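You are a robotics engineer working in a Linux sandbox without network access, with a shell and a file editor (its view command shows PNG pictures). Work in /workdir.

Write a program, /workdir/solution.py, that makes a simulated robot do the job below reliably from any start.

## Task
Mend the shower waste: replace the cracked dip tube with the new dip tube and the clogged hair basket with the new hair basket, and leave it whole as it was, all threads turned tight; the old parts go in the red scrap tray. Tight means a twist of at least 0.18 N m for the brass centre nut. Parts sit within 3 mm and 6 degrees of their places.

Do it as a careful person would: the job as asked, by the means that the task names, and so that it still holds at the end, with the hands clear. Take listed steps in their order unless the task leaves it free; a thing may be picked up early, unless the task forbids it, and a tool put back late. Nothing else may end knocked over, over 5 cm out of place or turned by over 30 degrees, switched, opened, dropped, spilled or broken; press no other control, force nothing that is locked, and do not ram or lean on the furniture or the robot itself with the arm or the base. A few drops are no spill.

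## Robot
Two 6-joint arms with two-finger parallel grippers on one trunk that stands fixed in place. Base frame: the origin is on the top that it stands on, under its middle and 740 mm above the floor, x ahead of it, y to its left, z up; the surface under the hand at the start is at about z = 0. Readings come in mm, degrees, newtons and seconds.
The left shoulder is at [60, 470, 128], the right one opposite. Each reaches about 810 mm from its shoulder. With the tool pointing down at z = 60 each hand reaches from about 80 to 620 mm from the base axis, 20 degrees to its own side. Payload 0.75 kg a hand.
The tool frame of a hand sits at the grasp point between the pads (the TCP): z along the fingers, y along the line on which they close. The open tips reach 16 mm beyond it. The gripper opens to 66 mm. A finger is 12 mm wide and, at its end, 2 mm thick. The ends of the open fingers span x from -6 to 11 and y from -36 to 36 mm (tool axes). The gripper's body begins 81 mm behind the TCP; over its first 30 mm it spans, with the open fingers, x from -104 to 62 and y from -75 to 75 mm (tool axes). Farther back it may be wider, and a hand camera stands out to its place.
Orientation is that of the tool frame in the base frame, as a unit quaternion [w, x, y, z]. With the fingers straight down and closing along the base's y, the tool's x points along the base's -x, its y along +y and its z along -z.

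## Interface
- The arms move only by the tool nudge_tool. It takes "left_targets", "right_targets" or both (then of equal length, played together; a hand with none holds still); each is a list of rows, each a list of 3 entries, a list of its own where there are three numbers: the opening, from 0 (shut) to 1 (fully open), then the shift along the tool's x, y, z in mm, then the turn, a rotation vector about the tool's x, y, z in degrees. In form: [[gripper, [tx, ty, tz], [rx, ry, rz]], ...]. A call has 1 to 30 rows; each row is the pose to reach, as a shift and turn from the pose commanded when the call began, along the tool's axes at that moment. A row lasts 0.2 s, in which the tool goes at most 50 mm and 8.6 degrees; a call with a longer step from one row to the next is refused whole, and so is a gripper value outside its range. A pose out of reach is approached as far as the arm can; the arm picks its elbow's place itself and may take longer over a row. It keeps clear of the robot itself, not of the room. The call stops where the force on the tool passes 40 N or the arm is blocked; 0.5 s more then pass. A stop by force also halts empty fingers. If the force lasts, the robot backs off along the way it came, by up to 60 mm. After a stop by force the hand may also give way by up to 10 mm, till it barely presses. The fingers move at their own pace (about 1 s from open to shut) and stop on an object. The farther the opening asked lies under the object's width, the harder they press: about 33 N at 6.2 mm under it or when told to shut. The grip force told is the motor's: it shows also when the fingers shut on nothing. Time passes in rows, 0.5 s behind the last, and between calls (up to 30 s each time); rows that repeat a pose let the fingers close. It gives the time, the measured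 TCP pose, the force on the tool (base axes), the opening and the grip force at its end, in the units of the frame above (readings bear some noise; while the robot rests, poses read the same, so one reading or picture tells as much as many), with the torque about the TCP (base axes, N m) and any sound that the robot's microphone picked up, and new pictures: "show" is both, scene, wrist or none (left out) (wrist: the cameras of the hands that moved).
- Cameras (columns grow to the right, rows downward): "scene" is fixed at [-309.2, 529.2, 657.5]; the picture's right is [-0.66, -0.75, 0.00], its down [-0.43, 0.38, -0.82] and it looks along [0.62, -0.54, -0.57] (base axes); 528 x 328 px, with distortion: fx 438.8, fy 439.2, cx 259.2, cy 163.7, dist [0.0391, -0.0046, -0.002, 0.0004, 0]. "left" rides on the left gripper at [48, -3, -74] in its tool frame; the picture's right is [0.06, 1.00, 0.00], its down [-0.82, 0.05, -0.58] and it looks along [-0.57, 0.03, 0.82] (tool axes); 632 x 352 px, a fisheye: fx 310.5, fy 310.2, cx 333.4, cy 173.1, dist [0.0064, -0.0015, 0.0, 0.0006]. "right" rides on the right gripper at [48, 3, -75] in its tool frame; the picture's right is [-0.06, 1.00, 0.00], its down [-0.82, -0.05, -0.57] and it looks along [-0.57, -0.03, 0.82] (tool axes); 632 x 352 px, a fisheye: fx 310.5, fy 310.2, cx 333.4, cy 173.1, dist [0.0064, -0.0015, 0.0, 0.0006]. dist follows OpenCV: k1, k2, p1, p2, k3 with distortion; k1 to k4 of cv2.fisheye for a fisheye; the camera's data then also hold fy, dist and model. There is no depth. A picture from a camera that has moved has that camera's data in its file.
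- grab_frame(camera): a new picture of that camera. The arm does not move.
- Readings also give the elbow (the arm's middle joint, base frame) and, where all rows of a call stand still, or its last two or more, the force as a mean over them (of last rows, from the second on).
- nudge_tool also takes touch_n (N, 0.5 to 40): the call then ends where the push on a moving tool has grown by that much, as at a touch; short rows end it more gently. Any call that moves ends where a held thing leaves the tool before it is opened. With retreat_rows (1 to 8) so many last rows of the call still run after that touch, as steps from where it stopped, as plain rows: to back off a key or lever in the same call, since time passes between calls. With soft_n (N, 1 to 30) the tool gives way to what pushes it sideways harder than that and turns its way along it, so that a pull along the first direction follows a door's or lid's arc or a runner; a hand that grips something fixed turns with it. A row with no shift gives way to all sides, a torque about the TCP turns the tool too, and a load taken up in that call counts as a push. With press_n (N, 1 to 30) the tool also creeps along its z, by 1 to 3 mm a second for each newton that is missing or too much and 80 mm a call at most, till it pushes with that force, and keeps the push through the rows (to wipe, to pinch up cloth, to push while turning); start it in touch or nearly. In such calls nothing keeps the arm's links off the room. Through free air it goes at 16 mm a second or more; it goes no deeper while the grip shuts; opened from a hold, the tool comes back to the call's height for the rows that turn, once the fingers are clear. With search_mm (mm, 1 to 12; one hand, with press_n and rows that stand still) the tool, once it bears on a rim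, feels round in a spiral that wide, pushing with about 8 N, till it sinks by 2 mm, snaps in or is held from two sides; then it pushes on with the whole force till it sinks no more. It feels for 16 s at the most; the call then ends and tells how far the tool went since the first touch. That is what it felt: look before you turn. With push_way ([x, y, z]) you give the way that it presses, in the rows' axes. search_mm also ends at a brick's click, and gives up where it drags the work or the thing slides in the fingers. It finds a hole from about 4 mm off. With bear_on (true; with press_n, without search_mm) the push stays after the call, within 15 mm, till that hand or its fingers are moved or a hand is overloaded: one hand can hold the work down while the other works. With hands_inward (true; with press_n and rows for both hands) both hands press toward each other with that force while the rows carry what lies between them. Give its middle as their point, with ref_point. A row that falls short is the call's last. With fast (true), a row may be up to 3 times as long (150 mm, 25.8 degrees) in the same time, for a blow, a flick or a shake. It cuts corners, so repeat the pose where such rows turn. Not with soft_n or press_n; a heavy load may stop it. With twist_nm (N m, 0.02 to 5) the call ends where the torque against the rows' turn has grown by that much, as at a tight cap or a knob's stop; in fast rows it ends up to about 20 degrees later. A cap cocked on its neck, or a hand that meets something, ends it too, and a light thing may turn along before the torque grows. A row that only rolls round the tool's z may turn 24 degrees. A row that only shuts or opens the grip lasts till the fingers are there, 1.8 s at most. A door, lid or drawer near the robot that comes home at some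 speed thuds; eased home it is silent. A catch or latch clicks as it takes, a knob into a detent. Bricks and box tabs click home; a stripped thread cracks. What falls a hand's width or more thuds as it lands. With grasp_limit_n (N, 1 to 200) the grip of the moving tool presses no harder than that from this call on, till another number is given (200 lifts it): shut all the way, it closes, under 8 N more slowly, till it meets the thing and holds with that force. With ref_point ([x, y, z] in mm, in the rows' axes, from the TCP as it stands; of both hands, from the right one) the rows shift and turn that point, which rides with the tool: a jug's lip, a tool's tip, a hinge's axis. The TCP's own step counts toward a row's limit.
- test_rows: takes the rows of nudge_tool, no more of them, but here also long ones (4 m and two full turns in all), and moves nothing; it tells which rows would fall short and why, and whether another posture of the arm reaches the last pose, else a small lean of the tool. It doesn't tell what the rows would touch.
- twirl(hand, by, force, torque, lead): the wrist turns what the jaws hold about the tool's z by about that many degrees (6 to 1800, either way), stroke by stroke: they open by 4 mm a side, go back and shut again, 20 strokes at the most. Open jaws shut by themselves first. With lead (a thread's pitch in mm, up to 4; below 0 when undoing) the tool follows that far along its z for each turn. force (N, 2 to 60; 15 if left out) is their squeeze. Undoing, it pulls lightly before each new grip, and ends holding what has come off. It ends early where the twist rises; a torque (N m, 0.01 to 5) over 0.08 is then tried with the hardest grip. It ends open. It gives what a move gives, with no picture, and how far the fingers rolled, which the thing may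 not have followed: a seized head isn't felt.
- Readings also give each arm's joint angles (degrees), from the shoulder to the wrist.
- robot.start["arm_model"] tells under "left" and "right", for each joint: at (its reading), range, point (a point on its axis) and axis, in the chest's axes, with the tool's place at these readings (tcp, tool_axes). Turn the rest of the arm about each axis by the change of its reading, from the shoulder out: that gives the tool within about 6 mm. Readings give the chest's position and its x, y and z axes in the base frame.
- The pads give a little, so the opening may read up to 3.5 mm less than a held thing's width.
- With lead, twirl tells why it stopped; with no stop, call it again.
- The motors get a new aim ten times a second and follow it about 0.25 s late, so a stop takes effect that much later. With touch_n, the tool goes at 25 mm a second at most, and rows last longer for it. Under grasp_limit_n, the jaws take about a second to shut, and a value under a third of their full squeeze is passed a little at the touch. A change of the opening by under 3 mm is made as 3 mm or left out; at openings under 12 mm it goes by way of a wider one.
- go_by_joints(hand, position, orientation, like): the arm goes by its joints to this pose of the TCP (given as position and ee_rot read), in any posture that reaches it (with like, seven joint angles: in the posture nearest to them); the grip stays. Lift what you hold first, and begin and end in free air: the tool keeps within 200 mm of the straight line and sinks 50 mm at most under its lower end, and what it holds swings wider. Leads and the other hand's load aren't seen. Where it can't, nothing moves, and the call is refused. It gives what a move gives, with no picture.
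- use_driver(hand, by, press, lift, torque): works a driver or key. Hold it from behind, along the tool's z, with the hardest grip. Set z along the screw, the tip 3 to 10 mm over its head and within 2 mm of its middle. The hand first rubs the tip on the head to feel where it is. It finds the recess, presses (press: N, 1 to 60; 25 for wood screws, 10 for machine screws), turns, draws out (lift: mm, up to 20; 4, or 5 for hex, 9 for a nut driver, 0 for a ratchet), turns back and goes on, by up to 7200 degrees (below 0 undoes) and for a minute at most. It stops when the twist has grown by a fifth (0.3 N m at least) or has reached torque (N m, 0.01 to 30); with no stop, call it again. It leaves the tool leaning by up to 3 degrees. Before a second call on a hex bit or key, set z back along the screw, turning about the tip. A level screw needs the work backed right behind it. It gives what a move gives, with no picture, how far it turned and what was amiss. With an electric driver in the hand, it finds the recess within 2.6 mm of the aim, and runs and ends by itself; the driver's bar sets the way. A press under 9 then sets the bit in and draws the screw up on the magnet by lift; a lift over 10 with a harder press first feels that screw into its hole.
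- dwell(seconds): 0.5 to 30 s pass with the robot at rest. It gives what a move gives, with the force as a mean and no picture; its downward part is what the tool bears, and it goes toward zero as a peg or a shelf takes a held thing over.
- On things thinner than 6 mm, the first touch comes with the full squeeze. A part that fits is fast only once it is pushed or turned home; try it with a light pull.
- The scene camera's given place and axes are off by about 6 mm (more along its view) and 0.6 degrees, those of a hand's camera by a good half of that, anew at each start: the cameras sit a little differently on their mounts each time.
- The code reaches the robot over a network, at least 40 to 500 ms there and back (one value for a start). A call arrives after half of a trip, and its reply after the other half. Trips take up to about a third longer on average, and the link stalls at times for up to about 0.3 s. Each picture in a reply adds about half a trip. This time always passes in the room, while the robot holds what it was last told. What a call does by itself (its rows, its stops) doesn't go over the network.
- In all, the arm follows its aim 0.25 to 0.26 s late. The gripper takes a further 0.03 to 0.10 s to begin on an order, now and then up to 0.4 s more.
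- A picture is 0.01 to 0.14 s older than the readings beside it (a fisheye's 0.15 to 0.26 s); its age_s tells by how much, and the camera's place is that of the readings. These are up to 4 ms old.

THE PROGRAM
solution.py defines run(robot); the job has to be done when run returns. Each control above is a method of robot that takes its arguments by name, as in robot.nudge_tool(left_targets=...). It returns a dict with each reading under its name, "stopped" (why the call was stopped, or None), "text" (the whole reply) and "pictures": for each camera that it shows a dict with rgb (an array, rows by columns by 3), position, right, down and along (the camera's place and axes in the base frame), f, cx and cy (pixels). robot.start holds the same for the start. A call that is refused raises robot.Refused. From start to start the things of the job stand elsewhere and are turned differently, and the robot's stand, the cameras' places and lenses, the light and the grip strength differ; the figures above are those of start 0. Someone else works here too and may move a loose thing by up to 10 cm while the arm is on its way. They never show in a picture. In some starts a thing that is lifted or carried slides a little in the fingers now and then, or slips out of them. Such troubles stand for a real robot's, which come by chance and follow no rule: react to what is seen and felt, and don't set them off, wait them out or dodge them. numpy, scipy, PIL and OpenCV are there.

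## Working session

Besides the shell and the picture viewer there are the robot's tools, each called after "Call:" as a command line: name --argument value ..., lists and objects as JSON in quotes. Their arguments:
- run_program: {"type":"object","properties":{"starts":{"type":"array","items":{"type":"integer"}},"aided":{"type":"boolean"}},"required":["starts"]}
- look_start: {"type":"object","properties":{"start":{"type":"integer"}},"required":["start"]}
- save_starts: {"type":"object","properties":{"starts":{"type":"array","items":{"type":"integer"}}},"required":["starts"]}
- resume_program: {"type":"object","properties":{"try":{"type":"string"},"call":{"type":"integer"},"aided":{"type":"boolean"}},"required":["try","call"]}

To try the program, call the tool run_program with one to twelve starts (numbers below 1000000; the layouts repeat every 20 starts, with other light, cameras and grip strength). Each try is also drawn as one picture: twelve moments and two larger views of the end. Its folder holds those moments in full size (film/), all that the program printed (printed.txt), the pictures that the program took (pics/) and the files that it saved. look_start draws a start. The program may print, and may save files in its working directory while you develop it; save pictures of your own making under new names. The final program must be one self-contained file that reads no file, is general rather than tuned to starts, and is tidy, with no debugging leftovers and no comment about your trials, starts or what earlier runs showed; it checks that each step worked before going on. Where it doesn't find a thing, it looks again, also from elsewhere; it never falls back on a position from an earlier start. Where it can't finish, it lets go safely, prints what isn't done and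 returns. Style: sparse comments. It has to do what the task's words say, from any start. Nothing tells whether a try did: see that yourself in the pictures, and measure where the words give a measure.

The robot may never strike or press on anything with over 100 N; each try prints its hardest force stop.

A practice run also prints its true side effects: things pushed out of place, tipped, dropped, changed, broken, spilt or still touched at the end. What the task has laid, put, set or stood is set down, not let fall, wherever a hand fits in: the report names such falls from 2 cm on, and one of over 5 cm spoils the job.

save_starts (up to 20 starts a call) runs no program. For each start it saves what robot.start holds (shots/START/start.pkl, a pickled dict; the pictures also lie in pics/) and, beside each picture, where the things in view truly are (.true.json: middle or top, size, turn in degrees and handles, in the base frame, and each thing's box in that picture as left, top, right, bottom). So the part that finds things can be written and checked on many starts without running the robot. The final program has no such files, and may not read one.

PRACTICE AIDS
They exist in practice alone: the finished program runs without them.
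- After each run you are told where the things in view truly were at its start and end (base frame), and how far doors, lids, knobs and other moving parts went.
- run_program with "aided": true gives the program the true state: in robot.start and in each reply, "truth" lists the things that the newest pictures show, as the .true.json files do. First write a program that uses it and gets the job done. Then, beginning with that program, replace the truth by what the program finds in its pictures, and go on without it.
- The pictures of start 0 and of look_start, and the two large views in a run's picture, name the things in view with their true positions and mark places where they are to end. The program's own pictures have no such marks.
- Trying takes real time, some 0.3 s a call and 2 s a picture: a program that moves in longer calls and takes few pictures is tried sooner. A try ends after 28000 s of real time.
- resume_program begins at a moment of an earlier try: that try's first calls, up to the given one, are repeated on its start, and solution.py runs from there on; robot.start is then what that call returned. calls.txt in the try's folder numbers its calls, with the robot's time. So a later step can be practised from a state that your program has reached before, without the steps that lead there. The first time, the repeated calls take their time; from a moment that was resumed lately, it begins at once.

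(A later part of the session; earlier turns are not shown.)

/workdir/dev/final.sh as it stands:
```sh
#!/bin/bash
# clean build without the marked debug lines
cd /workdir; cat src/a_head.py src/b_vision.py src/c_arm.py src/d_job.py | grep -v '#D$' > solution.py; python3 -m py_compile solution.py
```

Call:
run_program --starts '[60,64,65,75,80,81,83,87,90,93,96,99]' --aided true

```text
start 60: the program ran to its end; ended at 991 s after 298 calls; force stops 0; side effects: sw tube old was dropped, not set down; picture: runs/048_start60/film.png
truly, at the start (base frame, mm): shower waste body middle [285.0, -32.0, 45.0], turned -95.0 degrees; new dip tube middle [269.0, 302.0, 28.0], turned -171.0 degrees; new hair basket middle [263.0, 166.0, 19.0], turned -88.0 degrees; chrome waste cover middle [275.0, -31.0, 90.0], turned -95.0 degrees; cracked dip tube middle [275.0, -31.0, 42.0], turned -95.0 degrees; red scrap tray top [252.0, -283.0, 4.0], turned -108.0 degrees; waste spares tray middle [275.0, 235.0, 19.0], turned -90.0 degrees; shower waste leaflet middle [533.0, -52.0, 133.0], turned -90.0 degrees; red scrap tray middle [252.0, -283.0, 14.0], turned -108.0 degrees
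truly, at the end (base frame, mm): shower waste body middle [284.0, -34.0, 45.0], turned -94.0 degrees; new dip tube middle [269.0, 302.0, 28.0], turned -171.0 degrees; new hair basket middle [263.0, 166.0, 19.0], turned -88.0 degrees; brass centre nut middle [112.0, -113.0, 7.0], turned -133.0 degrees; chrome waste cover middle [60.0, -200.0, 23.0], turned -97.0 degrees; cracked dip tube middle [313.0, -247.0, 37.0], turned -133.0 degrees; clogged hair basket middle [204.0, -265.0, 19.0], turned -106.0 degrees; red scrap tray top [252.0, -283.0, 4.0], turned -108.0 degrees; waste spares tray middle [275.0, 235.0, 19.0], turned -90.0 degrees; red scrap tray middle [252.0, -283.0, 14.0], turned -108.0 degrees; thread tape reel middle [412.0, 557.0, 23.0], turned -90.0 degrees; thread tape reel middle [410.0, 560.0, 8.0], turned -90.0 degrees; tap grease tub middle [430.0, -560.0, 20.0], turned -110.0 degrees
t187 Again: the cover got away.
t984 Stopped, as the cracked tube was not found. Not done: scrap the cracked tube, fit the new tube, fit the new basket, tighten the nut, put on the cover.

start 64: the program ran to its end; ended at 1345 s after 654 calls; force stops 0; side effects: none; picture: runs/048_start64/film.png
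truly, at the start (base frame, mm): shower waste body middle [349.0, -59.0, 45.0], turned -76.0 degrees; new dip tube middle [347.0, 194.0, 30.0], turned -93.0 degrees; new hair basket middle [257.0, 219.0, 20.0], turned 9.0 degrees; chrome waste cover middle [339.0, -62.0, 90.0], turned -76.0 degrees; cracked dip tube middle [339.0, -62.0, 42.0], turned -76.0 degrees; red scrap tray top [275.0, -305.0, 4.0], turned -76.0 degrees; waste spares tray middle [303.0, 216.0, 19.0], turned -93.0 degrees; red scrap tray middle [275.0, -305.0, 14.0], turned -76.0 degrees; shower waste leaflet middle [579.0, -43.0, 133.0], turned -88.0 degrees
truly, at the end (base frame, mm): 
t384 Again: the clogged basket got away.
t867 Again: the cover got away.
t937 Again: the cover got away.
t1007 Again: the cover got away.
t1078 Again: the cover got away.
t1340 Stopped, as the cover was not found. Not done: put on the cover.

start 65: the program ran to its end; ended at 1307 s after 656 calls; force stops 0; side effects: none; picture: runs/048_start65/film.png
truly, at the start (base frame, mm): shower waste body middle [158.0, -14.0, 45.0], turned -94.0 degrees; new dip tube middle [266.0, 227.0, 30.0], turned -90.0 degrees; new hair basket middle [151.0, 206.0, 21.0], turned -90.0 degrees; chrome waste cover middle [148.0, -13.0, 90.0], turned -94.0 degrees; red scrap tray top [183.0, -254.0, 4.0], turned -99.0 degrees; shower waste leaflet middle [483.0, 43.0, 133.0], turned -90.0 degrees; waste spares tray middle [221.0, 247.0, 19.0], turned -90.0 degrees; red scrap tray middle [183.0, -254.0, 14.0], turned -99.0 degrees
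truly, at the end (base frame, mm): shower waste body middle [159.0, -12.0, 45.0], turned -94.0 degrees; new dip tube middle [148.0, -10.0, 42.0], turned -121.0 degrees; new hair basket middle [148.0, -11.0, 60.0], turned -93.0 degrees; brass centre nut middle [148.0, -11.0, 82.0], turned 41.0 degrees; chrome waste cover middle [148.0, -11.0, 90.0], turned -97.0 degrees; cracked dip tube middle [226.0, -244.0, 28.0], turned -121.0 degrees; clogged hair basket middle [144.0, -274.0, 19.0], turned -54.0 degrees; red scrap tray top [184.0, -255.0, 4.0], turned -99.0 degrees; red scrap tray middle [184.0, -255.0, 14.0], turned -99.0 degrees; waste spares tray middle [221.0, 247.0, 19.0], turned -90.0 degrees; thread tape reel middle [362.0, 557.0, 23.0], turned -90.0 degrees; thread tape reel middle [360.0, 560.0, 8.0], turned -90.0 degrees; tap grease tub middle [380.0, -560.0, 20.0], turned -110.0 degrees
t308 Again: the nut got away.
t331 Again: the nut could not be gripped.
t350 Again: the nut could not be gripped.
t598 Again: the clogged basket got away.
t725 Again: the cracked tube got away.
t888 Again: the new basket got away.
t1254 Again: the cover got away.

start 75: the program ran to its end; ended at 935 s after 518 calls; force stops 0; side effects: none; picture: runs/048_start75/film.png
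truly, at the start (base frame, mm): shower waste body middle [294.0, 8.0, 45.0], turned -87.0 degrees; new dip tube middle [307.0, 240.0, 30.0], turned -95.0 degrees; new hair basket middle [220.0, 293.0, 19.0], turned 1.0 degrees; chrome waste cover middle [284.0, 7.0, 90.0], turned -87.0 degrees; clogged hair basket middle [284.0, 7.0, 60.0], turned -87.0 degrees; red scrap tray top [255.0, -202.0, 4.0], turned -97.0 degrees; red scrap tray middle [255.0, -202.0, 14.0], turned -97.0 degrees; shower waste leaflet middle [521.0, 53.0, 133.0], turned -90.0 degrees; waste spares tray middle [264.0, 264.0, 19.0], turned -95.0 degrees
truly, at the end (base frame, mm): shower waste body middle [295.0, 8.0, 45.0], turned -85.0 degrees; new dip tube middle [285.0, 7.0, 42.0], turned -112.0 degrees; new hair basket middle [285.0, 7.0, 60.0], turned -21.0 degrees; chrome waste cover middle [285.0, 7.0, 90.0], turned -83.0 degrees; cracked dip tube middle [308.0, -197.0, 28.0], turned -103.0 degrees; clogged hair basket middle [210.0, -190.0, 19.0], turned -154.0 degrees; red scrap tray top [255.0, -202.0, 4.0], turned -97.0 degrees; waste spares tray middle [264.0, 264.0, 19.0], turned -95.0 degrees; red scrap tray middle [255.0, -202.0, 14.0], turned -97.0 degrees; tap grease tub middle [430.0, -510.0, 20.0], turned -110.0 degrees; thread tape reel middle [412.0, 607.0, 23.0], turned -90.0 degrees; thread tape reel middle [410.0, 610.0, 8.0], turned -90.0 degrees
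t183 Again: the cover got away.
t416 Again: the clogged basket got away.
t624 Again: the new basket got away.

start 80: the program ran to its end; ended at 1699 s after 485 calls; force stops 0; side effects: none; picture: runs/048_start80/film.png
truly, at the start (base frame, mm): shower waste body middle [285.0, -32.0, 45.0], turned -95.0 degrees; new dip tube middle [269.0, 302.0, 28.0], turned -171.0 degrees; new hair basket middle [263.0, 166.0, 19.0], turned -88.0 degrees; chrome waste cover middle [275.0, -31.0, 90.0], turned -95.0 degrees; red scrap tray top [252.0, -283.0, 4.0], turned -108.0 degrees; waste spares tray middle [275.0, 235.0, 19.0], turned -90.0 degrees; shower waste leaflet middle [533.0, -52.0, 133.0], turned -90.0 degrees; red scrap tray middle [252.0, -283.0, 14.0], turned -108.0 degrees
truly, at the end (base frame, mm): shower waste body middle [285.0, -33.0, 45.0], turned -95.0 degrees; new dip tube middle [69.0, 233.0, 33.0], turned 26.0 degrees; new hair basket middle [263.0, 166.0, 19.0], turned -88.0 degrees; brass centre nut middle [132.0, -128.0, 7.0], turned -127.0 degrees; chrome waste cover middle [59.0, -201.0, 23.0], turned -95.0 degrees; cracked dip tube middle [300.0, -292.0, 28.0], turned -128.0 degrees; clogged hair basket middle [209.0, -265.0, 19.0], turned -111.0 degrees; red scrap tray top [252.0, -283.0, 4.0], turned -108.0 degrees; red scrap tray middle [252.0, -283.0, 14.0], turned -108.0 degrees; waste spares tray middle [275.0, 235.0, 19.0], turned -90.0 degrees; thread tape reel middle [412.0, 557.0, 23.0], turned -90.0 degrees; thread tape reel middle [410.0, 560.0, 8.0], turned -90.0 degrees; tap grease tub middle [430.0, -560.0, 20.0], turned -110.0 degrees
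t332 Again: the nut got away.
t427 Again: the clogged basket got away.
t668 Again: the new tube got away.
t740 Again: the new tube could not be gripped.
t1667 Stopped, as the new tube was not found. Not done: fit the new tube, fit the new basket, tighten the nut, put on the cover.

start 81: the program ran to its end; ended at 933 s after 497 calls; force stops 0; side effects: none; picture: runs/048_start81/film.png
truly, at the start (base frame, mm): shower waste body middle [204.0, -27.0, 45.0], turned -76.0 degrees; new dip tube middle [316.0, 295.0, 28.0], turned 53.0 degrees; new hair basket middle [199.0, 262.0, 19.0], turned -167.0 degrees; chrome waste cover middle [194.0, -29.0, 90.0], turned -76.0 degrees; red scrap tray top [285.0, -242.0, 4.0], turned -91.0 degrees; waste spares tray middle [275.0, 235.0, 19.0], turned -90.0 degrees; red scrap tray middle [285.0, -242.0, 14.0], turned -91.0 degrees; shower waste leaflet middle [527.0, -18.0, 133.0], turned -88.0 degrees
truly, at the end (base frame, mm): shower waste body middle [211.0, -25.0, 45.0], turned -75.0 degrees; new dip tube middle [201.0, -28.0, 42.0], turned 6.0 degrees; new hair basket middle [201.0, -28.0, 60.0], turned 177.0 degrees; chrome waste cover middle [201.0, -28.0, 90.0], turned -78.0 degrees; cracked dip tube middle [339.0, -239.0, 28.0], turned -106.0 degrees; clogged hair basket middle [235.0, -243.0, 19.0], turned -96.0 degrees; red scrap tray top [285.0, -242.0, 4.0], turned -91.0 degrees; red scrap tray middle [285.0, -242.0, 14.0], turned -91.0 degrees; waste spares tray middle [275.0, 235.0, 19.0], turned -90.0 degrees; thread tape reel middle [412.0, 557.0, 23.0], turned -90.0 degrees; thread tape reel middle [410.0, 560.0, 8.0], turned -90.0 degrees; tap grease tub middle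 [430.0, -560.0, 20.0], turned -110.0 degrees
t339 Again: the nut got away.
t591 Again: the new basket got away.

start 83: the program ran to its end; ended at 1184 s after 565 calls; force stops 0; side effects: none; picture: runs/048_start83/film.png
truly, at the start (base frame, mm): shower waste body middle [335.0, 52.0, 45.0], turned -131.0 degrees; new dip tube middle [387.0, 342.0, 29.0], turned 110.0 degrees; new hair basket middle [250.0, 266.0, 21.0], turned -90.0 degrees; chrome waste cover middle [327.0, 59.0, 90.0], turned -131.0 degrees; red scrap tray top [283.0, -230.0, 4.0], turned -113.0 degrees; red scrap tray middle [283.0, -230.0, 14.0], turned -113.0 degrees; shower waste leaflet middle [576.0, 117.0, 133.0], turned -91.0 degrees; waste spares tray middle [320.0, 306.0, 19.0], turned -90.0 degrees
truly, at the end (base frame, mm): shower waste body middle [337.0, 48.0, 45.0], turned -130.0 degrees; new dip tube middle [329.0, 55.0, 42.0], turned 81.0 degrees; new hair basket middle [329.0, 54.0, 60.0], turned -100.0 degrees; brass centre nut middle [306.0, 81.0, 67.0], turned -147.0 degrees; chrome waste cover middle [66.0, 203.0, 23.0], turned -130.0 degrees; cracked dip tube middle [332.0, -250.0, 28.0], turned -158.0 degrees; clogged hair basket middle [243.0, -207.0, 19.0], turned -141.0 degrees; red scrap tray top [283.0, -230.0, 4.0], turned -113.0 degrees; red scrap tray middle [283.0, -230.0, 14.0], turned -113.0 degrees; waste spares tray middle [320.0, 306.0, 19.0], turned -90.0 degrees; tap grease tub middle [480.0, -510.0, 20.0], turned -110.0 degrees
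t187 Again: the cover got away.
t246 Again: the cover got away.
t492 Again: the clogged basket got away.
t624 Again: the cracked tube got away.
t736 Again: the new tube got away.
t867 Again: the new basket got away.
t972 Again: the nut got away.
t1004 Again: the nut could not be gripped.
t1032 Again: the nut could not be gripped.
t1057 Again: the nut could not be gripped.
t1112 Again: the nut could not be gripped.
t1136 Again: the nut could not be gripped.
t1159 Again: the nut could not be gripped.
t1179 Again: the nut could not be gripped.
t1179 Stopped, as the nut could not be gripped. Not done: tighten the nut, put on the cover.

start 87: the program ran to its end; ended at 1412 s after 607 calls; force stops 0; side effects: none; picture: runs/048_start87/film.png
truly, at the start (base frame, mm): shower waste body middle [275.0, -14.0, 45.0], turned -49.0 degrees; new dip tube middle [317.0, 215.0, 30.0], turned -91.0 degrees; new hair basket middle [199.0, 250.0, 19.0], turned -39.0 degrees; chrome waste cover middle [268.0, -20.0, 90.0], turned -49.0 degrees; red scrap tray top [252.0, -265.0, 4.0], turned -92.0 degrees; shower waste leaflet middle [522.0, -66.0, 133.0], turned -89.0 degrees; waste spares tray middle [272.0, 235.0, 19.0], turned -91.0 degrees; red scrap tray middle [252.0, -265.0, 14.0], turned -92.0 degrees
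truly, at the end (base frame, mm): shower waste body middle [275.0, -14.0, 45.0], turned -47.0 degrees; new dip tube middle [268.0, -21.0, 42.0], turned -86.0 degrees; new hair basket middle [268.0, -20.0, 60.0], turned -56.0 degrees; brass centre nut middle [268.0, -21.0, 82.0], turned -60.0 degrees; chrome waste cover middle [268.0, -21.0, 90.0], turned -49.0 degrees; cracked dip tube middle [305.0, -257.0, 28.0], turned -49.0 degrees; clogged hair basket middle [199.0, -265.0, 19.0], turned -83.0 degrees; red scrap tray top [252.0, -265.0, 4.0], turned -92.0 degrees; red scrap tray middle [252.0, -265.0, 14.0], turned -92.0 degrees; waste spares tray middle [272.0, 236.0, 19.0], turned -91.0 degrees; tap grease tub middle [430.0, -560.0, 20.0], turned -110.0 degrees
t401 Again: the cracked tube got away.
t866 Again: the new tube got away.
t1001 Again: the new basket got away.
t1115 Again: the nut got away.
t1367 Again: the cover got away.

start 90: the program ran to its end; ended at 1171 s after 596 calls; force stops 0; side effects: none; picture: runs/048_start90/film.png
truly, at the start (base frame, mm): shower waste body middle [222.0, -59.0, 45.0], turned -61.0 degrees; new dip tube middle [357.0, 194.0, 30.0], turned -86.0 degrees; new hair basket middle [255.0, 245.0, 19.0], turned -103.0 degrees; chrome waste cover middle [213.0, -64.0, 90.0], turned -61.0 degrees; red scrap tray top [323.0, -310.0, 4.0], turned -79.0 degrees; red scrap tray middle [323.0, -310.0, 14.0], turned -79.0 degrees; waste spares tray middle [311.0, 210.0, 19.0], turned -86.0 degrees; shower waste leaflet middle [578.0, -60.0, 133.0], turned -89.0 degrees
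truly, at the end (base frame, mm): shower waste body middle [222.0, -62.0, 45.0], turned -62.0 degrees; new dip tube middle [214.0, -67.0, 42.0], turned -120.0 degrees; new hair basket middle [213.0, -67.0, 60.0], turned -120.0 degrees; brass centre nut middle [213.0, -67.0, 82.0], turned 5.0 degrees; chrome waste cover middle [213.0, -67.0, 90.0], turned -62.0 degrees; cracked dip tube middle [381.0, -287.0, 28.0], turned -101.0 degrees; clogged hair basket middle [283.0, -313.0, 19.0], turned -146.0 degrees; red scrap tray top [323.0, -310.0, 4.0], turned -79.0 degrees; red scrap tray middle [323.0, -310.0, 14.0], turned -79.0 degrees; waste spares tray middle [311.0, 210.0, 19.0], turned -86.0 degrees; thread tape reel middle [462.0, 507.0, 23.0], turned -90.0 degrees; thread tape reel middle [460.0, 510.0, 8.0], turned -90.0 degrees
t194 Again: the cover got away.
t388 Again: the nut got away.
t488 Again: the clogged basket got away.
t658 Again: the new tube got away.
t799 Again: the new basket got away.

start 93: the program ran to its end; ended at 1496 s after 718 calls; force stops 0; side effects: none; picture: runs/048_start93/film.png
truly, at the start (base frame, mm): shower waste body middle [348.0, 12.0, 45.0], turned -106.0 degrees; new dip tube middle [361.0, 246.0, 30.0], turned -91.0 degrees; new hair basket middle [246.0, 228.0, 21.0], turned -91.0 degrees; chrome waste cover middle [338.0, 15.0, 90.0], turned -106.0 degrees; red scrap tray top [271.0, -235.0, 4.0], turned -83.0 degrees; red scrap tray middle [271.0, -235.0, 14.0], turned -83.0 degrees; shower waste leaflet middle [571.0, 3.0, 133.0], turned -90.0 degrees; waste spares tray middle [317.0, 267.0, 19.0], turned -91.0 degrees
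truly, at the end (base frame, mm): shower waste body middle [348.0, 12.0, 45.0], turned -105.0 degrees; new dip tube middle [339.0, 14.0, 42.0], turned -134.0 degrees; new hair basket middle [339.0, 14.0, 60.0], turned -101.0 degrees; chrome waste cover middle [339.0, 15.0, 90.0], turned -109.0 degrees; cracked dip tube middle [313.0, -218.0, 28.0], turned -122.0 degrees; clogged hair basket middle [224.0, -238.0, 19.0], turned -112.0 degrees; red scrap tray top [271.0, -235.0, 4.0], turned -83.0 degrees; red scrap tray middle [271.0, -235.0, 14.0], turned -83.0 degrees; waste spares tray middle [316.0, 267.0, 19.0], turned -91.0 degrees; tap grease tub middle [480.0, -510.0, 20.0], turned -110.0 degrees
t174 Again: the cover got away.
t399 Again: the nut got away.
t965 Again: the new tube got away.
t1193 Again: the new basket got away.

start 96: the program ran to its end; ended at 987 s after 524 calls; force stops 0; side effects: none; picture: runs/048_start96/film.png
truly, at the start (base frame, mm): shower waste body middle [354.0, 11.0, 45.0], turned -100.0 degrees; new dip tube middle [356.0, 234.0, 30.0], turned -89.0 degrees; new hair basket middle [261.0, 275.0, 19.0], turned -158.0 degrees; chrome waste cover middle [344.0, 13.0, 90.0], turned -100.0 degrees; clogged hair basket middle [344.0, 13.0, 60.0], turned -100.0 degrees; red scrap tray top [265.0, -251.0, 4.0], turned -73.0 degrees; waste spares tray middle [310.0, 253.0, 19.0], turned -89.0 degrees; shower waste leaflet middle [569.0, 3.0, 133.0], turned -93.0 degrees; red scrap tray middle [265.0, -251.0, 14.0], turned -73.0 degrees
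truly, at the end (base frame, mm): shower waste body middle [355.0, 10.0, 45.0], turned -100.0 degrees; new dip tube middle [345.0, 11.0, 42.0], turned -108.0 degrees; new hair basket middle [345.0, 11.0, 60.0], turned -172.0 degrees; chrome waste cover middle [345.0, 12.0, 90.0], turned -99.0 degrees; cracked dip tube middle [314.0, -226.0, 28.0], turned -121.0 degrees; clogged hair basket middle [223.0, -261.0, 19.0], turned -175.0 degrees; red scrap tray top [265.0, -251.0, 4.0], turned -73.0 degrees; red scrap tray middle [265.0, -251.0, 14.0], turned -73.0 degrees; waste spares tray middle [310.0, 254.0, 19.0], turned -89.0 degrees; thread tape reel middle [462.0, 557.0, 23.0], turned -90.0 degrees
t186 Again: the cover got away.
t434 Again: the clogged basket got away.
t560 Again: the cracked tube got away.

start 99: the program ran to its end; ended at 1220 s after 557 calls; force stops 0; side effects: none; picture: runs/048_start99/film.png
truly, at the start (base frame, mm): shower waste body middle [268.0, 22.0, 45.0], turned -97.0 degrees; new dip tube middle [326.0, 303.0, 28.0], turned 13.0 degrees; new hair basket middle [319.0, 187.0, 19.0], turned -78.0 degrees; chrome waste cover middle [257.0, 23.0, 90.0], turned -97.0 degrees; red scrap tray top [260.0, -191.0, 4.0], turned -100.0 degrees; shower waste leaflet middle [573.0, -36.0, 133.0], turned -91.0 degrees; red scrap tray middle [260.0, -191.0, 14.0], turned -100.0 degrees; waste spares tray middle [325.0, 235.0, 19.0], turned -90.0 degrees
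truly, at the end (base frame, mm): shower waste body middle [267.0, 21.0, 45.0], turned -96.0 degrees; new dip tube middle [257.0, 22.0, 42.0], turned 71.0 degrees; chrome waste cover middle [257.0, 22.0, 90.0], turned -99.0 degrees; cracked dip tube middle [309.0, -188.0, 28.0], turned -116.0 degrees; clogged hair basket middle [212.0, -171.0, 19.0], turned -106.0 degrees; red scrap tray top [260.0, -191.0, 4.0], turned -100.0 degrees; red scrap tray middle [260.0, -191.0, 14.0], turned -100.0 degrees; waste spares tray middle [325.0, 235.0, 19.0], turned -90.0 degrees; thread tape reel middle [462.0, 557.0, 23.0], turned -90.0 degrees; tap grease tub middle [480.0, -560.0, 20.0], turned -110.0 degrees
t204 Again: the cover got away.
t413 Again: the nut got away.
t674 Again: the cracked tube got away.
t809 Again: the new tube got away.
```

```bash
cd /workdir && dev/final.sh && cmp solution.py old/final_047.py && echo "clean build restored"; for d in runs/048_*; do echo "$d: $(cat $d/printed.txt | tr '\n' '|')"; done
```

```text
clean build restored
runs/048_start60: t187 Again: the cover got away.|t984 Stopped, as the cracked tube was not found. Not done: scrap the cracked tube, fit the new tube, fit the new basket, tighten the nut, put on the cover.|
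runs/048_start64: t384 Again: the clogged basket got away.|t867 Again: the cover got away.|t937 Again: the cover got away.|t1007 Again: the cover got away.|t1078 Again: the cover got away.|t1340 Stopped, as the cover was not found. Not done: put on the cover.|
runs/048_start65: t308 Again: the nut got away.|t331 Again: the nut could not be gripped.|t350 Again: the nut could not be gripped.|t598 Again: the clogged basket got away.|t725 Again: the cracked tube got away.|t888 Again: the new basket got away.|t1254 Again: the cover got away.|
runs/048_start75: t183 Again: the cover got away.|t416 Again: the clogged basket got away.|t624 Again: the new basket got away.|
runs/048_start80: t332 Again: the nut got away.|t427 Again: the clogged basket got away.|t668 Again: the new tube got away.|t740 Again: the new tube could not be gripped.|t1667 Stopped, as the new tube was not found. Not done: fit the new tube, fit the new basket, tighten the nut, put on the cover.|
runs/048_start81: t339 Again: the nut got away.|t591 Again: the new basket got away.|
runs/048_start83: t187 Again: the cover got away.|t246 Again: the cover got away.|t492 Again: the clogged basket got away.|t624 Again: the cracked tube got away.|t736 Again: the new tube got away.|t867 Again: the new basket got away.|t972 Again: the nut got away.|t1004 Again: the nut could not be gripped.|t1032 Again: the nut could not be gripped.|t1057 Again: the nut could not be gripped.|t1112 Again: the nut could not be gripped.|t1136 Again: the nut could not be gripped.|t1159 Again: the nut could not be gripped.|t1179 Again: the nut could not be gripped.|t1179 Stopped, as the nut could not be gripped. Not done: tighten the nut, put on the cover.|
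runs/048_start87: t401 Again: the cracked tube got away.|t866 Again: the new tube got away.|t1001 Again: the new basket got away.|t1115 Again: the nut got away.|t1367 Again: the cover got away.|
runs/048_start90: t194 Again: the cover got away.|t388 Again: the nut got away.|t488 Again: the clogged basket got away.|t658 Again: the new tube got away.|t799 Again: the new basket got away.|
runs/048_start93: t174 Again: the cover got away.|t399 Again: the nut got away.|t965 Again: the new tube got away.|t1193 Again: the new basket got away.|
runs/048_start96: t186 Again: the cover got away.|t434 Again: the clogged basket got away.|t560 Again: the cracked tube got away.|
runs/048_start99: t204 Again: the cover got away.|t413 Again: the nut got away.|t674 Again: the cracked tube got away.|t809 Again: the new tube got away.|
```

```bash
cd /workdir; cmp solution.py old/final_047.py && echo clean; grep -n -A70 'SLIP cracked' runs/048_start60/dev.txt | cut -c1-170 | head -110
```

```text
clean
43:  SLIP cracked tube [ 304.6 -291.1   67.8]
44-225 t447 locate right cracked tube
45-228 t450 search right cracked tube
46-232 t486 examine right cracked tube
47-examined 0.23 (array([ 323.9, -247.5,   30.5]), 30)
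48-     T cracked dip tube [313.0, -247.0, 37.0] yaw -133.0 tilt 52 [-25.0, 100.0]
49-243 t539 examine right cracked tube
50-examined 0.12 (array([ 220.7, -271.5,   35. ]), 119)
51-     T cracked dip tube [313.0, -247.0, 37.0] yaw -133.0 tilt 52 [-25.0, 100.0]
52-254 t644 examine right cracked tube
53-examined 0.16 (array([ 442. , -249. ,   58.4]), 118)
54-     T cracked dip tube [313.0, -247.0, 37.0] yaw -133.0 tilt 52 [-25.0, 100.0]
55-262 t718 examine right cracked tube
56-examined 0.43 (array([  76. , -210.5,   43.3]), 1)
57-     T cracked dip tube [313.0, -247.0, 37.0] yaw -133.0 tilt 52 [-25.0, 100.0]
58-270 t788 examine right cracked tube
59-examined 0.04 (array([ 317.9, -342. ,   90.5]), 89)
60-     T cracked dip tube [313.0, -247.0, 37.0] yaw -133.0 tilt 52 [-25.0, 100.0]
61-  ! 283 950.5 right right hand out of reach, approached as far as the arm can: row 9 (row 9: joint 5 at its end (1 is at the shoulder); short by 7.0 mm and 0.0 degrees
62-  ! 284 951.3 right right hand out of reach, approached as far as the arm can: row 1 (row 1: joint 5 at its end (1 is at the shoulder); short by 28.0 mm and 1.0 degree
63-285 t952 examine right cracked tube
64-  ! 286 972.5 right right hand out of reach, approached as far as the arm can: row 1 (row 1: joint 5 at its end (1 is at the shoulder); short by 28.0 mm and 5.0 degree
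65-  ! 287 973.3 right right hand out of reach, approached as far as the arm can: row 1 (row 1: joint 5 at its end (1 is at the shoulder); short by 28.0 mm and 5.0 degree
66-  ! 289 975.1 right right hand out of reach, approached as far as the arm can: row 1 (row 1: joint 5 at its end (1 is at the shoulder); short by 10.0 mm and 5.0 degree
67-  ! 291 978.6 right right hand out of reach, approached as far as the arm can: row 2 (row 2: joint 5 at its end (1 is at the shoulder); short by 9.0 mm and 4.0 degrees
68-  ! 294 982.3 right right hand out of reach, approached as far as the arm can: row 1 (row 1: joint 5 at its end (1 is at the shoulder); short by 11.0 mm and 3.0 degree
69-  ! 295 983.1 right right hand out of reach, approached as far as the arm can: row 1 (row 1: joint 5 at its end (1 is at the shoulder); short by 18.0 mm and 5.0 degree
70-examined 0.17 (array([-175.5, -279.8,   63.2]), 144)
71-     T cracked dip tube [313.0, -247.0, 37.0] yaw -133.0 tilt 52 [-25.0, 100.0]
72-Stopped, as the cracked tube was not found. Not done: scrap the cracked tube, fit the new tube, fit the new basket, tighten the nut, put on the cover.
73-296 t984 leave 
74-  ! 297 990.3 right right hand out of reach, approached as far as the arm can: row 1 (row 1: joint 5 at its end (1 is at the shoulder); short by 24.0 mm and 4.0 degree
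75-  ! 298 991.1 right right hand out of reach, approached as far as the arm can: row 1 (row 1: joint 5 at its end (1 is at the shoulder); short by 24.0 mm and 3.0 degree
```

```bash
cd /workdir && grep -A100 'SLIP new tube' runs/048_start80/dev.txt | cut -c1-170 | head -120; cat dev/show.py dev/ls.py
```

```text
  SLIP new tube [252.1  34.3 109.8]
270 t562 locate left new tube
273 t565 search left new tube
275 t569 examine left new tube
examined 0.35 (array([279.6, -32.9,  62.8]), 1)
     T new dip tube [180.0, 96.0, 31.0] yaw 178.0 tilt 161 [-9.0, 70.0]
281 t615 examine left new tube
examined 0.67 (array([185.6,  94.5,  30. ]), 160)
     T new dip tube [180.0, 96.0, 31.0] yaw 178.0 tilt 161 [-9.0, 70.0]
Again: the new tube got away.
[s5.pkl call 292]
292 t668 fit_spare new tube
292 t668 pick_up left new tube
grip cost 18.4 way 342 slope -104 lean 65 tool 57 room 13.4
294 t700 take left new tube
Again: the new tube could not be gripped.
[s5.pkl call 319]
319 t740 fit_spare new tube
319 t740 pick_up left new tube
grip cost 18.6 way 178 slope 121 lean -65 tool 41 room 13.7
323 t748 take left new tube
336 t774 park left
spot [ 68. 200.   0.] 84.0 [40. 80.]
346 t794 examine left new tube
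examined 0.26 (array([ 81.4, 227.9,  36.8]), 95)
     T new dip tube [69.0, 233.0, 33.0] yaw 26.0 tilt 51 [-37.0, 102.0]
358 t821 search left new tube
361 t855 examine left new tube
examined 0.37 (array([197.9, 198.2,  84. ]), 123)
     T new dip tube [69.0, 233.0, 33.0] yaw 26.0 tilt 51 [-37.0, 102.0]
369 t935 examine left new tube
examined 0.25 (array([132.8, 225.7, 141.1]), 120)
     T new dip tube [69.0, 233.0, 33.0] yaw 26.0 tilt 51 [-37.0, 102.0]
377 t1013 examine left new tube
examined 0.28 (array([176.1, 225.9,  65.1]), 95)
     T new dip tube [69.0, 233.0, 33.0] yaw 26.0 tilt 51 [-37.0, 102.0]
393 t1134 examine left new tube
examined 0.2 (array([318.4, 334.5,  79.1]), 99)
     T new dip tube [69.0, 233.0, 33.0] yaw 26.0 tilt 51 [-37.0, 102.0]
399 t1179 examine left new tube
examined 0.15 (array([204.5, 363.1,  62.8]), 85)
     T new dip tube [69.0, 233.0, 33.0] yaw 26.0 tilt 51 [-37.0, 102.0]
413 t1267 examine left new tube
  ! 419 1309.7 left left hand out of reach, approached as far as the arm can: row 2 (row 2: joint 1 at its end (1 is at the shoulder); short by 4.0 mm and 6.0 degrees)
  ! 420 1310.8 left left hand out of reach, approached as far as the arm can: row 2 (row 2: joint 1 at its end (1 is at the shoulder); short by 3.0 mm and 3.0 degrees)
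  ! 421 1311.8 left left hand out of reach, approached as far as the arm can: row 2 (row 2: joint 1 at its end (1 is at the shoulder); short by 4.0 mm and 6.0 degrees)
  ! 423 1313.8 left left hand out of reach, approached as far as the arm can: row 2 (row 2: joint 1 at its end (1 is at the shoulder); short by 5.0 mm and 5.0 degrees)
  ! 424 1314.8 left left hand out of reach, approached as far as the arm can: row 2 (row 2: joint 1 at its end (1 is at the shoulder); short by 5.0 mm and 5.0 degrees)
  ! 425 1315.7 left left hand out of reach, approached as far as the arm can: row 1 (row 1: joint 1 at its end (1 is at the shoulder); short by 3.0 mm and 2.0 degrees)
examined 0.21 (array([-155.8,  441.8,   63.1]), 96)
     T new dip tube [69.0, 233.0, 33.0] yaw 26.0 tilt 51 [-37.0, 102.0]
426 t1316 examine left new tube
  ! 429 1351.0 left left hand out of reach, approached as far as the arm can: row 13 (row 13: joint 1 at its end (1 is at the shoulder); short by 5.0 mm and 4.0 degrees)
  ! 430 1352.0 left left hand out of reach, approached as far as the arm can: row 2 (row 2: joint 1 at its end (1 is at the shoulder); short by 5.0 mm and 5.0 degrees)
examined 0.28 (array([-69.5, 466.9,  99.2]), 109)
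     T new dip tube [69.0, 233.0, 33.0] yaw 26.0 tilt 51 [-37.0, 102.0]
433 t1356 examine left new tube
examined 0.16 (array([ 48.7, 383.3, 113. ]), 93)
     T new dip tube [69.0, 233.0, 33.0] yaw 26.0 tilt 51 [-37.0, 102.0]
441 t1435 examine left new tube
examined 0.37 (array([198.5, 193. , 104.2]), 115)
     T new dip tube [69.0, 233.0, 33.0] yaw 26.0 tilt 51 [-37.0, 102.0]
449 t1513 examine left new tube
  ! 450 1545.0 left left hand out of reach, approached as far as the arm can: row 7 (row 7: the arm would meet the robot's body; short by 15.0 mm and 5.0 degrees)
  ! 451 1545.8 left left hand out of reach, approached as far as the arm can: row 1 (row 1: the arm would meet the robot's body; short by 17.0 mm and 5.0 degrees)
  ! 452 1546.6 left left hand out of reach, approached as far as the arm can: row 1 (row 1: the arm would meet the robot's body; short by 16.0 mm and 5.0 degrees)
  ! 454 1549.6 left left hand out of reach, approached as far as the arm can: row 7 (row 7: the arm would meet the robot's body; short by 6.0 mm and 5.0 degrees)
  ! 455 1550.4 left left hand out of reach, approached as far as the arm can: row 1 (row 1: the arm would meet the robot's body; short by 8.0 mm and 5.0 degrees)
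  ! 456 1551.3 left left hand out of reach, approached as far as the arm can: row 1 (row 1: the arm would meet the robot's body; short by 7.0 mm and 6.0 degrees)
  ! 458 1553.0 left left hand out of reach, approached as far as the arm can: row 1 (row 1: the arm would meet the robot's body; short by 9.0 mm and 3.0 degrees)
  ! 459 1553.8 left left hand out of reach, approached as far as the arm can: row 1 (row 1: the arm would meet the robot's body; short by 19.0 mm and 3.0 degrees)
  ! 460 1554.7 left left hand out of reach, approached as far as the arm can: row 1 (row 1: the arm would meet the robot's body; short by 20.0 mm and 3.0 degrees)
examined 0.37 (array([10.1, -5. , 44.2]), 174)
     T new dip tube [69.0, 233.0, 33.0] yaw 26.0 tilt 51 [-37.0, 102.0]
461 t1556 examine left new tube
  ! 462 1567.1 left left hand out of reach, approached as far as the arm can: row 8 (row 8: the arm would meet the robot's body; short by 3.0 mm and 7.0 degrees)
  ! 463 1567.9 left left hand out of reach, approached as far as the arm can: row 1 (row 1: the arm would meet the robot's body; short by 9.0 mm and 5.0 degrees)
  ! 464 1568.8 left left hand out of reach, approached as far as the arm can: row 1 (row 1: the arm would meet the robot's body; short by 3.0 mm and 5.0 degrees)
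  ! 466 1571.1 left left hand out of reach, approached as far as the arm can: row 4 (row 4: the arm would meet the robot's body; short by 2.0 mm and 5.0 degrees)
  ! 467 1571.9 left left hand out of reach, approached as far as the arm can: row 1 (row 1: the arm would meet the robot's body; short by 6.0 mm and 6.0 degrees)
  ! 468 1572.8 left left hand out of reach, approached as far as the arm can: row 1 (row 1: the arm would meet the robot's body; short by 1.0 mm and 6.0 degrees)
  ! 470 1574.9 left left hand out of reach, approached as far as the arm can: row 3 (row 3: the arm would meet the robot's body; short by 6.0 mm and 2.0 degrees)
  ! 471 1576.1 left left hand out of reach, approached as far as the arm can: row 3 (row 3: the arm would meet the robot's body; short by 4.0 mm and 1.0 degrees)
examined 0.36 (array([ 7.4, -3.1, 29.4]), 1)
     T new dip tube [69.0, 233.0, 33.0] yaw 26.0 tilt 51 [-37.0, 102.0]
  ! 474 1600.0 left left hand out of reach, approached as far as the arm can: row 2 (row 2: the arm would meet the robot's body; short by 21.0 mm and 0.0 degrees)
  ! 475 1600.8 left left hand out of reach, approached as far as the arm can: row 1 (row 1: the arm would meet the robot's body; short by 29.0 mm and 1.0 degrees)
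478 t1622 examine left new tube
examined 0.26 (array([308.7, 335.7, 131.8]), 85)
     T new dip tube [69.0, 233.0, 33.0] yaw 26.0 tilt 51 [-37.0, 102.0]
Stopped, as the new tube was not found. Not done: fit the new tube, fit the new basket, tighten the nut, put on the cover.
484 t1667 leave 
# usage: show.py rundir cols scale [indices|a:b] [-c]
exec(open('/workdir/dev/vis.py').read())
def entries(run): return pickle.load(open(run+'/log.pkl','rb'))
def view_of(e):
    v=View(e['picture'],e['eye'],e['axes']); v.free=np.unpackbits(e['free'])[:v.free.size].reshape(v.free.shape); return v
def drawn(e,sc=1,crop=False,fits=True):
    v=view_of(e); items=[]
    for f in e['fits'][-4:] if fits else []:
        v.eye,v.axes=f[7:9]; items.append((Shape(f[0],f[1]),Pose(f[2],f[3])))
    return overlay(v,items,sc=sc,crop=crop,mask=False)
if __name__=='__main__':
    L=entries(sys.argv[1]); a=[x for x in sys.argv[4:] if x[0]!='-' or x[1].isdigit()]; idx=[]
    for x in a: idx+= list(range(len(L)))[slice(*[int(y) if y else None for y in x.split(':')])] if ':' in x else [int(x)%len(L)]
    idx=idx or range(len(L))
    mont([drawn(L[i],float(sys.argv[3]),'-c' in sys.argv,'-n' not in sys.argv) for i in idx],int(sys.argv[2]),'/tmp/m.png',1,['%d %s t%.0f %s'%(i,L[i]['hand'][0],L[i]['t'],' '.join('%.2f/%.1f'%(f[4],f[5]) for f in L[i]['fits'][-4:])) for i in idx])
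# usage: ls.py run t0 t1 [names...] : looks and moves in a time window
import sys,pickle,numpy as np
np.set_printoptions(precision=1,suppress=True,linewidth=200)
r=sys.argv[1]; t0,t1=map(float,sys.argv[2:4]); names=sys.argv[4:]
L=pickle.load(open(r+'/log.pkl','rb')); M=pickle.load(open(r+'/moves.pkl','rb')); out=[]
for i,e in enumerate(L):
    if t0<=e['t']<=t1:
        s='look %d %s w%.1f '%(i,e['hand'][0],e['width'])+' | '.join('%s tilt%.1f %.2f/%.2f'%(f[2],np.degrees(np.arccos(f[3][2])),f[4],f[5]) for f in e['fits'][-3:])
        for t in e['truth'] or []:
            if 'centre' in t and any(n in t['name'] for n in names): s+='\n        T %s %s tilt %s z%s'%(t['name'],t['centre'],t['tilt'],t['foot_top_z'])
        out.append((e['t'],s))
for m in M:
    if t0<=m[1]<=t1: out.append((m[1],'  move %s %s'%(m[0][0],m[5])))
for t,s in sorted(out): print('%.0f'%t,s)
```

```bash
cd /workdir && python3 dev/ls.py runs/048_start60 448 500 cracked | grep -v move | cut -c1-160; python3 dev/ls.py runs/048_start80 790 830 'new dip' | grep -v move | cut -c1-160; cat dev/vis.py dev/mkcases.py dev/t_case.py
```

```text
453 look 51 r w66.1 [ 210.7 -271.7   -6.2] tilt1.4 0.28/0.86
        T cracked dip tube [313.0, -247.0, 37.0] tilt 52 z[-25.0, 100.0]
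486 look 52 r w66.1 [ 329.1 -274.1    1.9] tilt1.2 0.19/1.00
        T cracked dip tube [313.0, -247.0, 37.0] tilt 52 z[-25.0, 100.0]
804 look 77 l w66.0 [ 84.7 225.8   3.9] tilt2.9 0.24/0.83 | [ 83.6 255.   63.8] tilt87.1 0.16/0.85 | [ 89.6 219.   13.9] tilt29.4 0.09/0.87
        T new dip tube [69.0, 233.0, 33.0] tilt 51 z[-37.0, 102.0]
814 look 78 l w66.0 [ 90.7 222.    4.9] tilt3.5 0.23/0.95 | [ 77.5 257.1  68.3] tilt91.9 0.25/0.86 | [103.2 215.8  14.9] tilt34.7 0.19/0.92
        T new dip tube [69.0, 233.0, 33.0] tilt 51 z[-37.0, 102.0]
821 look 79 l w66.0 [ 87.5 222.5  -0.5] tilt1.8 0.22/0.87 | [ 81.4 257.5  64.3] tilt88.0 0.24/0.89 | [ 93.5 218.4  18. ] tilt33.8 0.19/0.88
        T new dip tube [69.0, 233.0, 33.0] tilt 51 z[-37.0, 102.0]
import sys,pickle,time,json,glob; sys.path.insert(0,'/workdir/dev')
exec(open('/workdir/src/a_head.py').read()+open('/workdir/src/b_vision.py').read()+open('/workdir/src/c_arm.py').read())
from mont import mont
from cam import draw
np.set_printoptions(precision=2,suppress=True,linewidth=170)
def tool(d,h):
    q=d[h+'_ee_rot']; return np.array(d[h+'_position']),Rotation.from_quat([q[1],q[2],q[3],q[0]]).as_matrix()
def overlay(v,items,sc=2,g=.8,crop=True,mask=True,pad=15):
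    im=(255*(v.rgb/255.)**g).astype(np.uint8)
    if mask: im[v.free==0]=im[v.free==0]*.7+np.array([0,0,60])
    im=cv2.resize(im,None,fx=sc,fy=sc,interpolation=cv2.INTER_CUBIC); U=[]
    for (sh,p),col in zip(items,[(255,0,255),(255,255,0),(0,255,255),(255,0,0)]):
        pts,_,_=v.outline(sh,p,pitch=6); uv=v.project(p.foot+pts@swing(UP,p.axis).T); draw(im,uv,col,sc,True); U.append(uv)
    if crop and U:
        U=np.vstack(U); lo=(np.clip(U.min(0)-pad,0,[600,320])*sc).astype(int); hi=(np.maximum(U.max(0)+pad,30)*sc).astype(int); im=im[lo[1]:hi[1],lo[0]:hi[0]]
    return im[::-1,::-1]
def start_truth(st):
    out={}
    for f in glob.glob(f'/workdir/shots/{st%20}/pics/*.true.json'):
        for t in json.load(open(f))['things']:
            if 'centre' in t: out[t['name']]=t
    return out
# builds dev/cases.pkl: near (3 views) and wide (1 view) cases with the truth
exec(open('/workdir/dev/show.py').read().split("if __name__")[0])
import re, os
TRUE = {'cover': 'chrome waste cover', 'nut': 'brass centre nut', 'clogged basket': 'clogged hair basket', 'cracked tube': 'cracked dip tube', 'new tube': 'new dip tube', 'new basket': 'new hair basket'}
STACK={1:['old_tube','old_basket','nut'],2:['old_tube','old_basket'],3:['old_tube'],4:[],5:[],6:['new_tube'],7:['new_tube','new_basket'],8:['new_tube','new_basket','nut']}
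STEP={'cover':1,'nut':2,'clogged basket':3,'cracked tube':4,'new tube':5,'new basket':6}
slim=lambda e:{k:v for k,v in e.items() if k not in('fits','truth')}
def aim(es):
    A=np.zeros((3,3)); b=np.zeros(3)
    for e in es:
        d=unit(e['tool']@[-1/3,0,1]); M=np.eye(3)-np.outer(d,d); A+=M; b+=M@e['position']
    return np.linalg.solve(A+1e-6*np.eye(3),b)
near,wide=[],[]
for d in pickle.load(open('dev/drops.pkl','rb')):
    base=dict(src='039_%d'%d['s'],name=d['name'],truth=d['truth'],waste=d['waste'],stack=STACK[STEP[d['name']]])
    wide.append(dict(base,view=slim(d['views'][0]),point=np.r_[d['at'][:2],50]))
    if len(d['views'])==5: near.append(dict(base,views=[slim(e) for e in d['views'][2:]],middle=np.array(d['truth']['centre'])+[5,-5,6.]))
for r in sorted(glob.glob('runs/04[0-9]_start*')+glob.glob('runs/0[5-9][0-9]_start*')):
    if not os.path.exists(r+'/log.pkl'): continue
    T=open(r+'/dev.txt').read().split('\n')
    if not any(' examine ' in l for l in T): continue
    L=entries(r); step=0; ts=np.array([e['t'] for e in L])
    for l in T:
        m=re.match(r'\[s(\d).pkl',l)
        if m: step=int(m[1])
        m=re.match(r'\d+ t(\d+) (examine|search) (left|right) (.*)',l)
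        if not m or m[4] not in TRUE: continue
        i=int(np.searchsorted(ts,float(m[1])+0.6)); es=L[i:i+(3 if m[2]=='examine' else 1)]
        t=next((t for e in L[i:i+6] for t in e['truth'] or [] if t['name']==TRUE[m[4]] and 'centre' in t),None)
        if not t or not es: continue
        body=[f for e in L[:i] for f in e['fits'] if f[0][0][0]==66 and f[4]>.5][-1]
        base=dict(src=r[5:].replace('start',''),name=m[4],truth=t,waste=body[2],stack=STACK[step or STEP[m[4]]])
        if m[2]=='examine' and len(es)==3: near.append(dict(base,views=[slim(e) for e in es],middle=aim(es)))
        if m[2]=='search':
            e=es[0]; wide.append(dict(base,view=slim(e),point=e['position']-e['tool']@[60,0,-180]))
pickle.dump((near,wide),open('dev/cases.pkl','wb')); print(len(near),len(wide))
for k,c in enumerate(near): print(k,c['src'],c['name'],c['truth']['tilt'],(c['middle']-c['truth']['centre']).round(),'r %.0f z %.0f'%(norm((c['truth']['centre']-c['waste'])[:2]),c['truth']['centre'][2]))
import sys,io,contextlib
exec(open('/workdir/dev/show.py').read().split("if __name__")[0])
exec(open('/workdir/src/d_job.py').read())
near,wide=pickle.load(open('dev/cases.pkl','rb'))
_A=Arm; Arm=lambda *a:None; J=Job(None); Arm=_A
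def setup(c):
    J.restack([getattr(J,n) for n in c['stack']]); J.waste.pose=Pose(c['waste'])
    return next(p for p in J.parts if p.name==c['name']),[(J.waste.shape,J.waste.pose)]
def pick(a): return [int(x) for x in a.split(',')] if ',' in a else list(range(200))[slice(*[int(y) if y else None for y in a.split(':')])]
if __name__=='__main__' and sys.argv[1]=='near':
    for k in pick(sys.argv[2]):
        if k>=len(near): break
        c=near[k]; part,others=setup(c); DEBUG=[]; t0=time.time()
        m,p=part.made_out([view_of(e) for e in c['views']],c['middle'],others)
        if p: pickle.dump((p.foot,p.axis),open('/tmp/pose%d.pkl'%k,'wb'))
        off=norm(c['middle']-c['truth']['centre'])
        if p is None: print(k,c['name'],'None','off %.0f'%off); continue
        alt=max([d for d in DEBUG if angle(d[1].axis,p.axis)>30 or norm(d[1].foot-p.foot)>15],key=lambda d:d[0],default=None)
        e=p.at(part.shape.height/2)-c['truth']['centre']; ok=abs(angle(p.axis,UP)-c['truth']['tilt'])<7 and norm(e)<15
        print('%2d %-14s true %3d off %3.0f | %s %.2f tilt %3.0f err %s | alt %s  %.0fs'%(k,c['name'],c['truth']['tilt'],off,'ok ' if ok else 'BAD',m,angle(p.axis,UP),e.round(),alt and '%.2f tilt %.0f'%(alt[0],angle(alt[1].axis,UP)),time.time()-t0),flush=True)
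if __name__=='__main__' and sys.argv[1]=='wide':
    sel=[k for k,c in enumerate(wide) if c['name']=='nut' or c['truth']['tilt']>5 or norm((c['truth']['centre']-c['waste'])[:2])<80] if sys.argv[2]!='all' else range(len(wide))
    for k in sel[int(sys.argv[3])::2]:
        c=wide[k]; part,others=setup(c); t0=time.time(); v=view_of(c['view']); T=np.array(c['truth']['centre'],float); h=part.shape.height/2
        up=v.fit(part.shape,Pose(c['point']*[1,1,0]+2*UP),170,8,4)
        G=v.guesses(part,c['point'],150,45,part.step*6//5,others)
        def tag(p):
            d=p.at(h)-T; ray=unit(T-v.eye); return '%.2f%s'%(v.merit(part,p),'*' if norm(d)<28 else '~' if norm(np.cross(d,ray))<22 else ' ')
        print('%2d %-7s %-14s tilt %3d r %3.0f z %2.0f d %3.0f | up %s | %s | %.0fs'%(k,c['src'],c['name'],c['truth']['tilt'],norm((T-c['waste'])[:2]),T[2],norm((T-c['point'])[:2]),tag(up),' '.join(tag(g) for g in G[:6]),time.time()-t0),flush=True)

if __name__=='__main__' and sys.argv[1]=='grip':
    import types
    R=types.SimpleNamespace(start=pickle.load(open('shots/0/start.pkl','rb'))); arms={n:Arm(R,n) for n in ('left','right')}
    J.tray=(np.array([900,900,4.]),0)
    for k in pick(sys.argv[2]):
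        c=near[k]; part,others=setup(c)
        for q in J.parts: q.pose=Pose([900,900,0])
        part.pose=Pose(*pickle.load(open('/tmp/pose%d.pkl'%k,'rb'))); arm=arms[c['views'][0]['hand']]; t0=time.time()
        print(k,c['name'],c['truth']['tilt'],'r %.0f'%J.waste.pose.offset(part.middle())[0],end=': ')
        try: J.choose_grip(arm,part,arm.toward(part.pose.foot),arm.slant(part.pose.foot*[1,1,0]+(CLEAR+40)*UP),[])
        except Retry as e: print(e)
```

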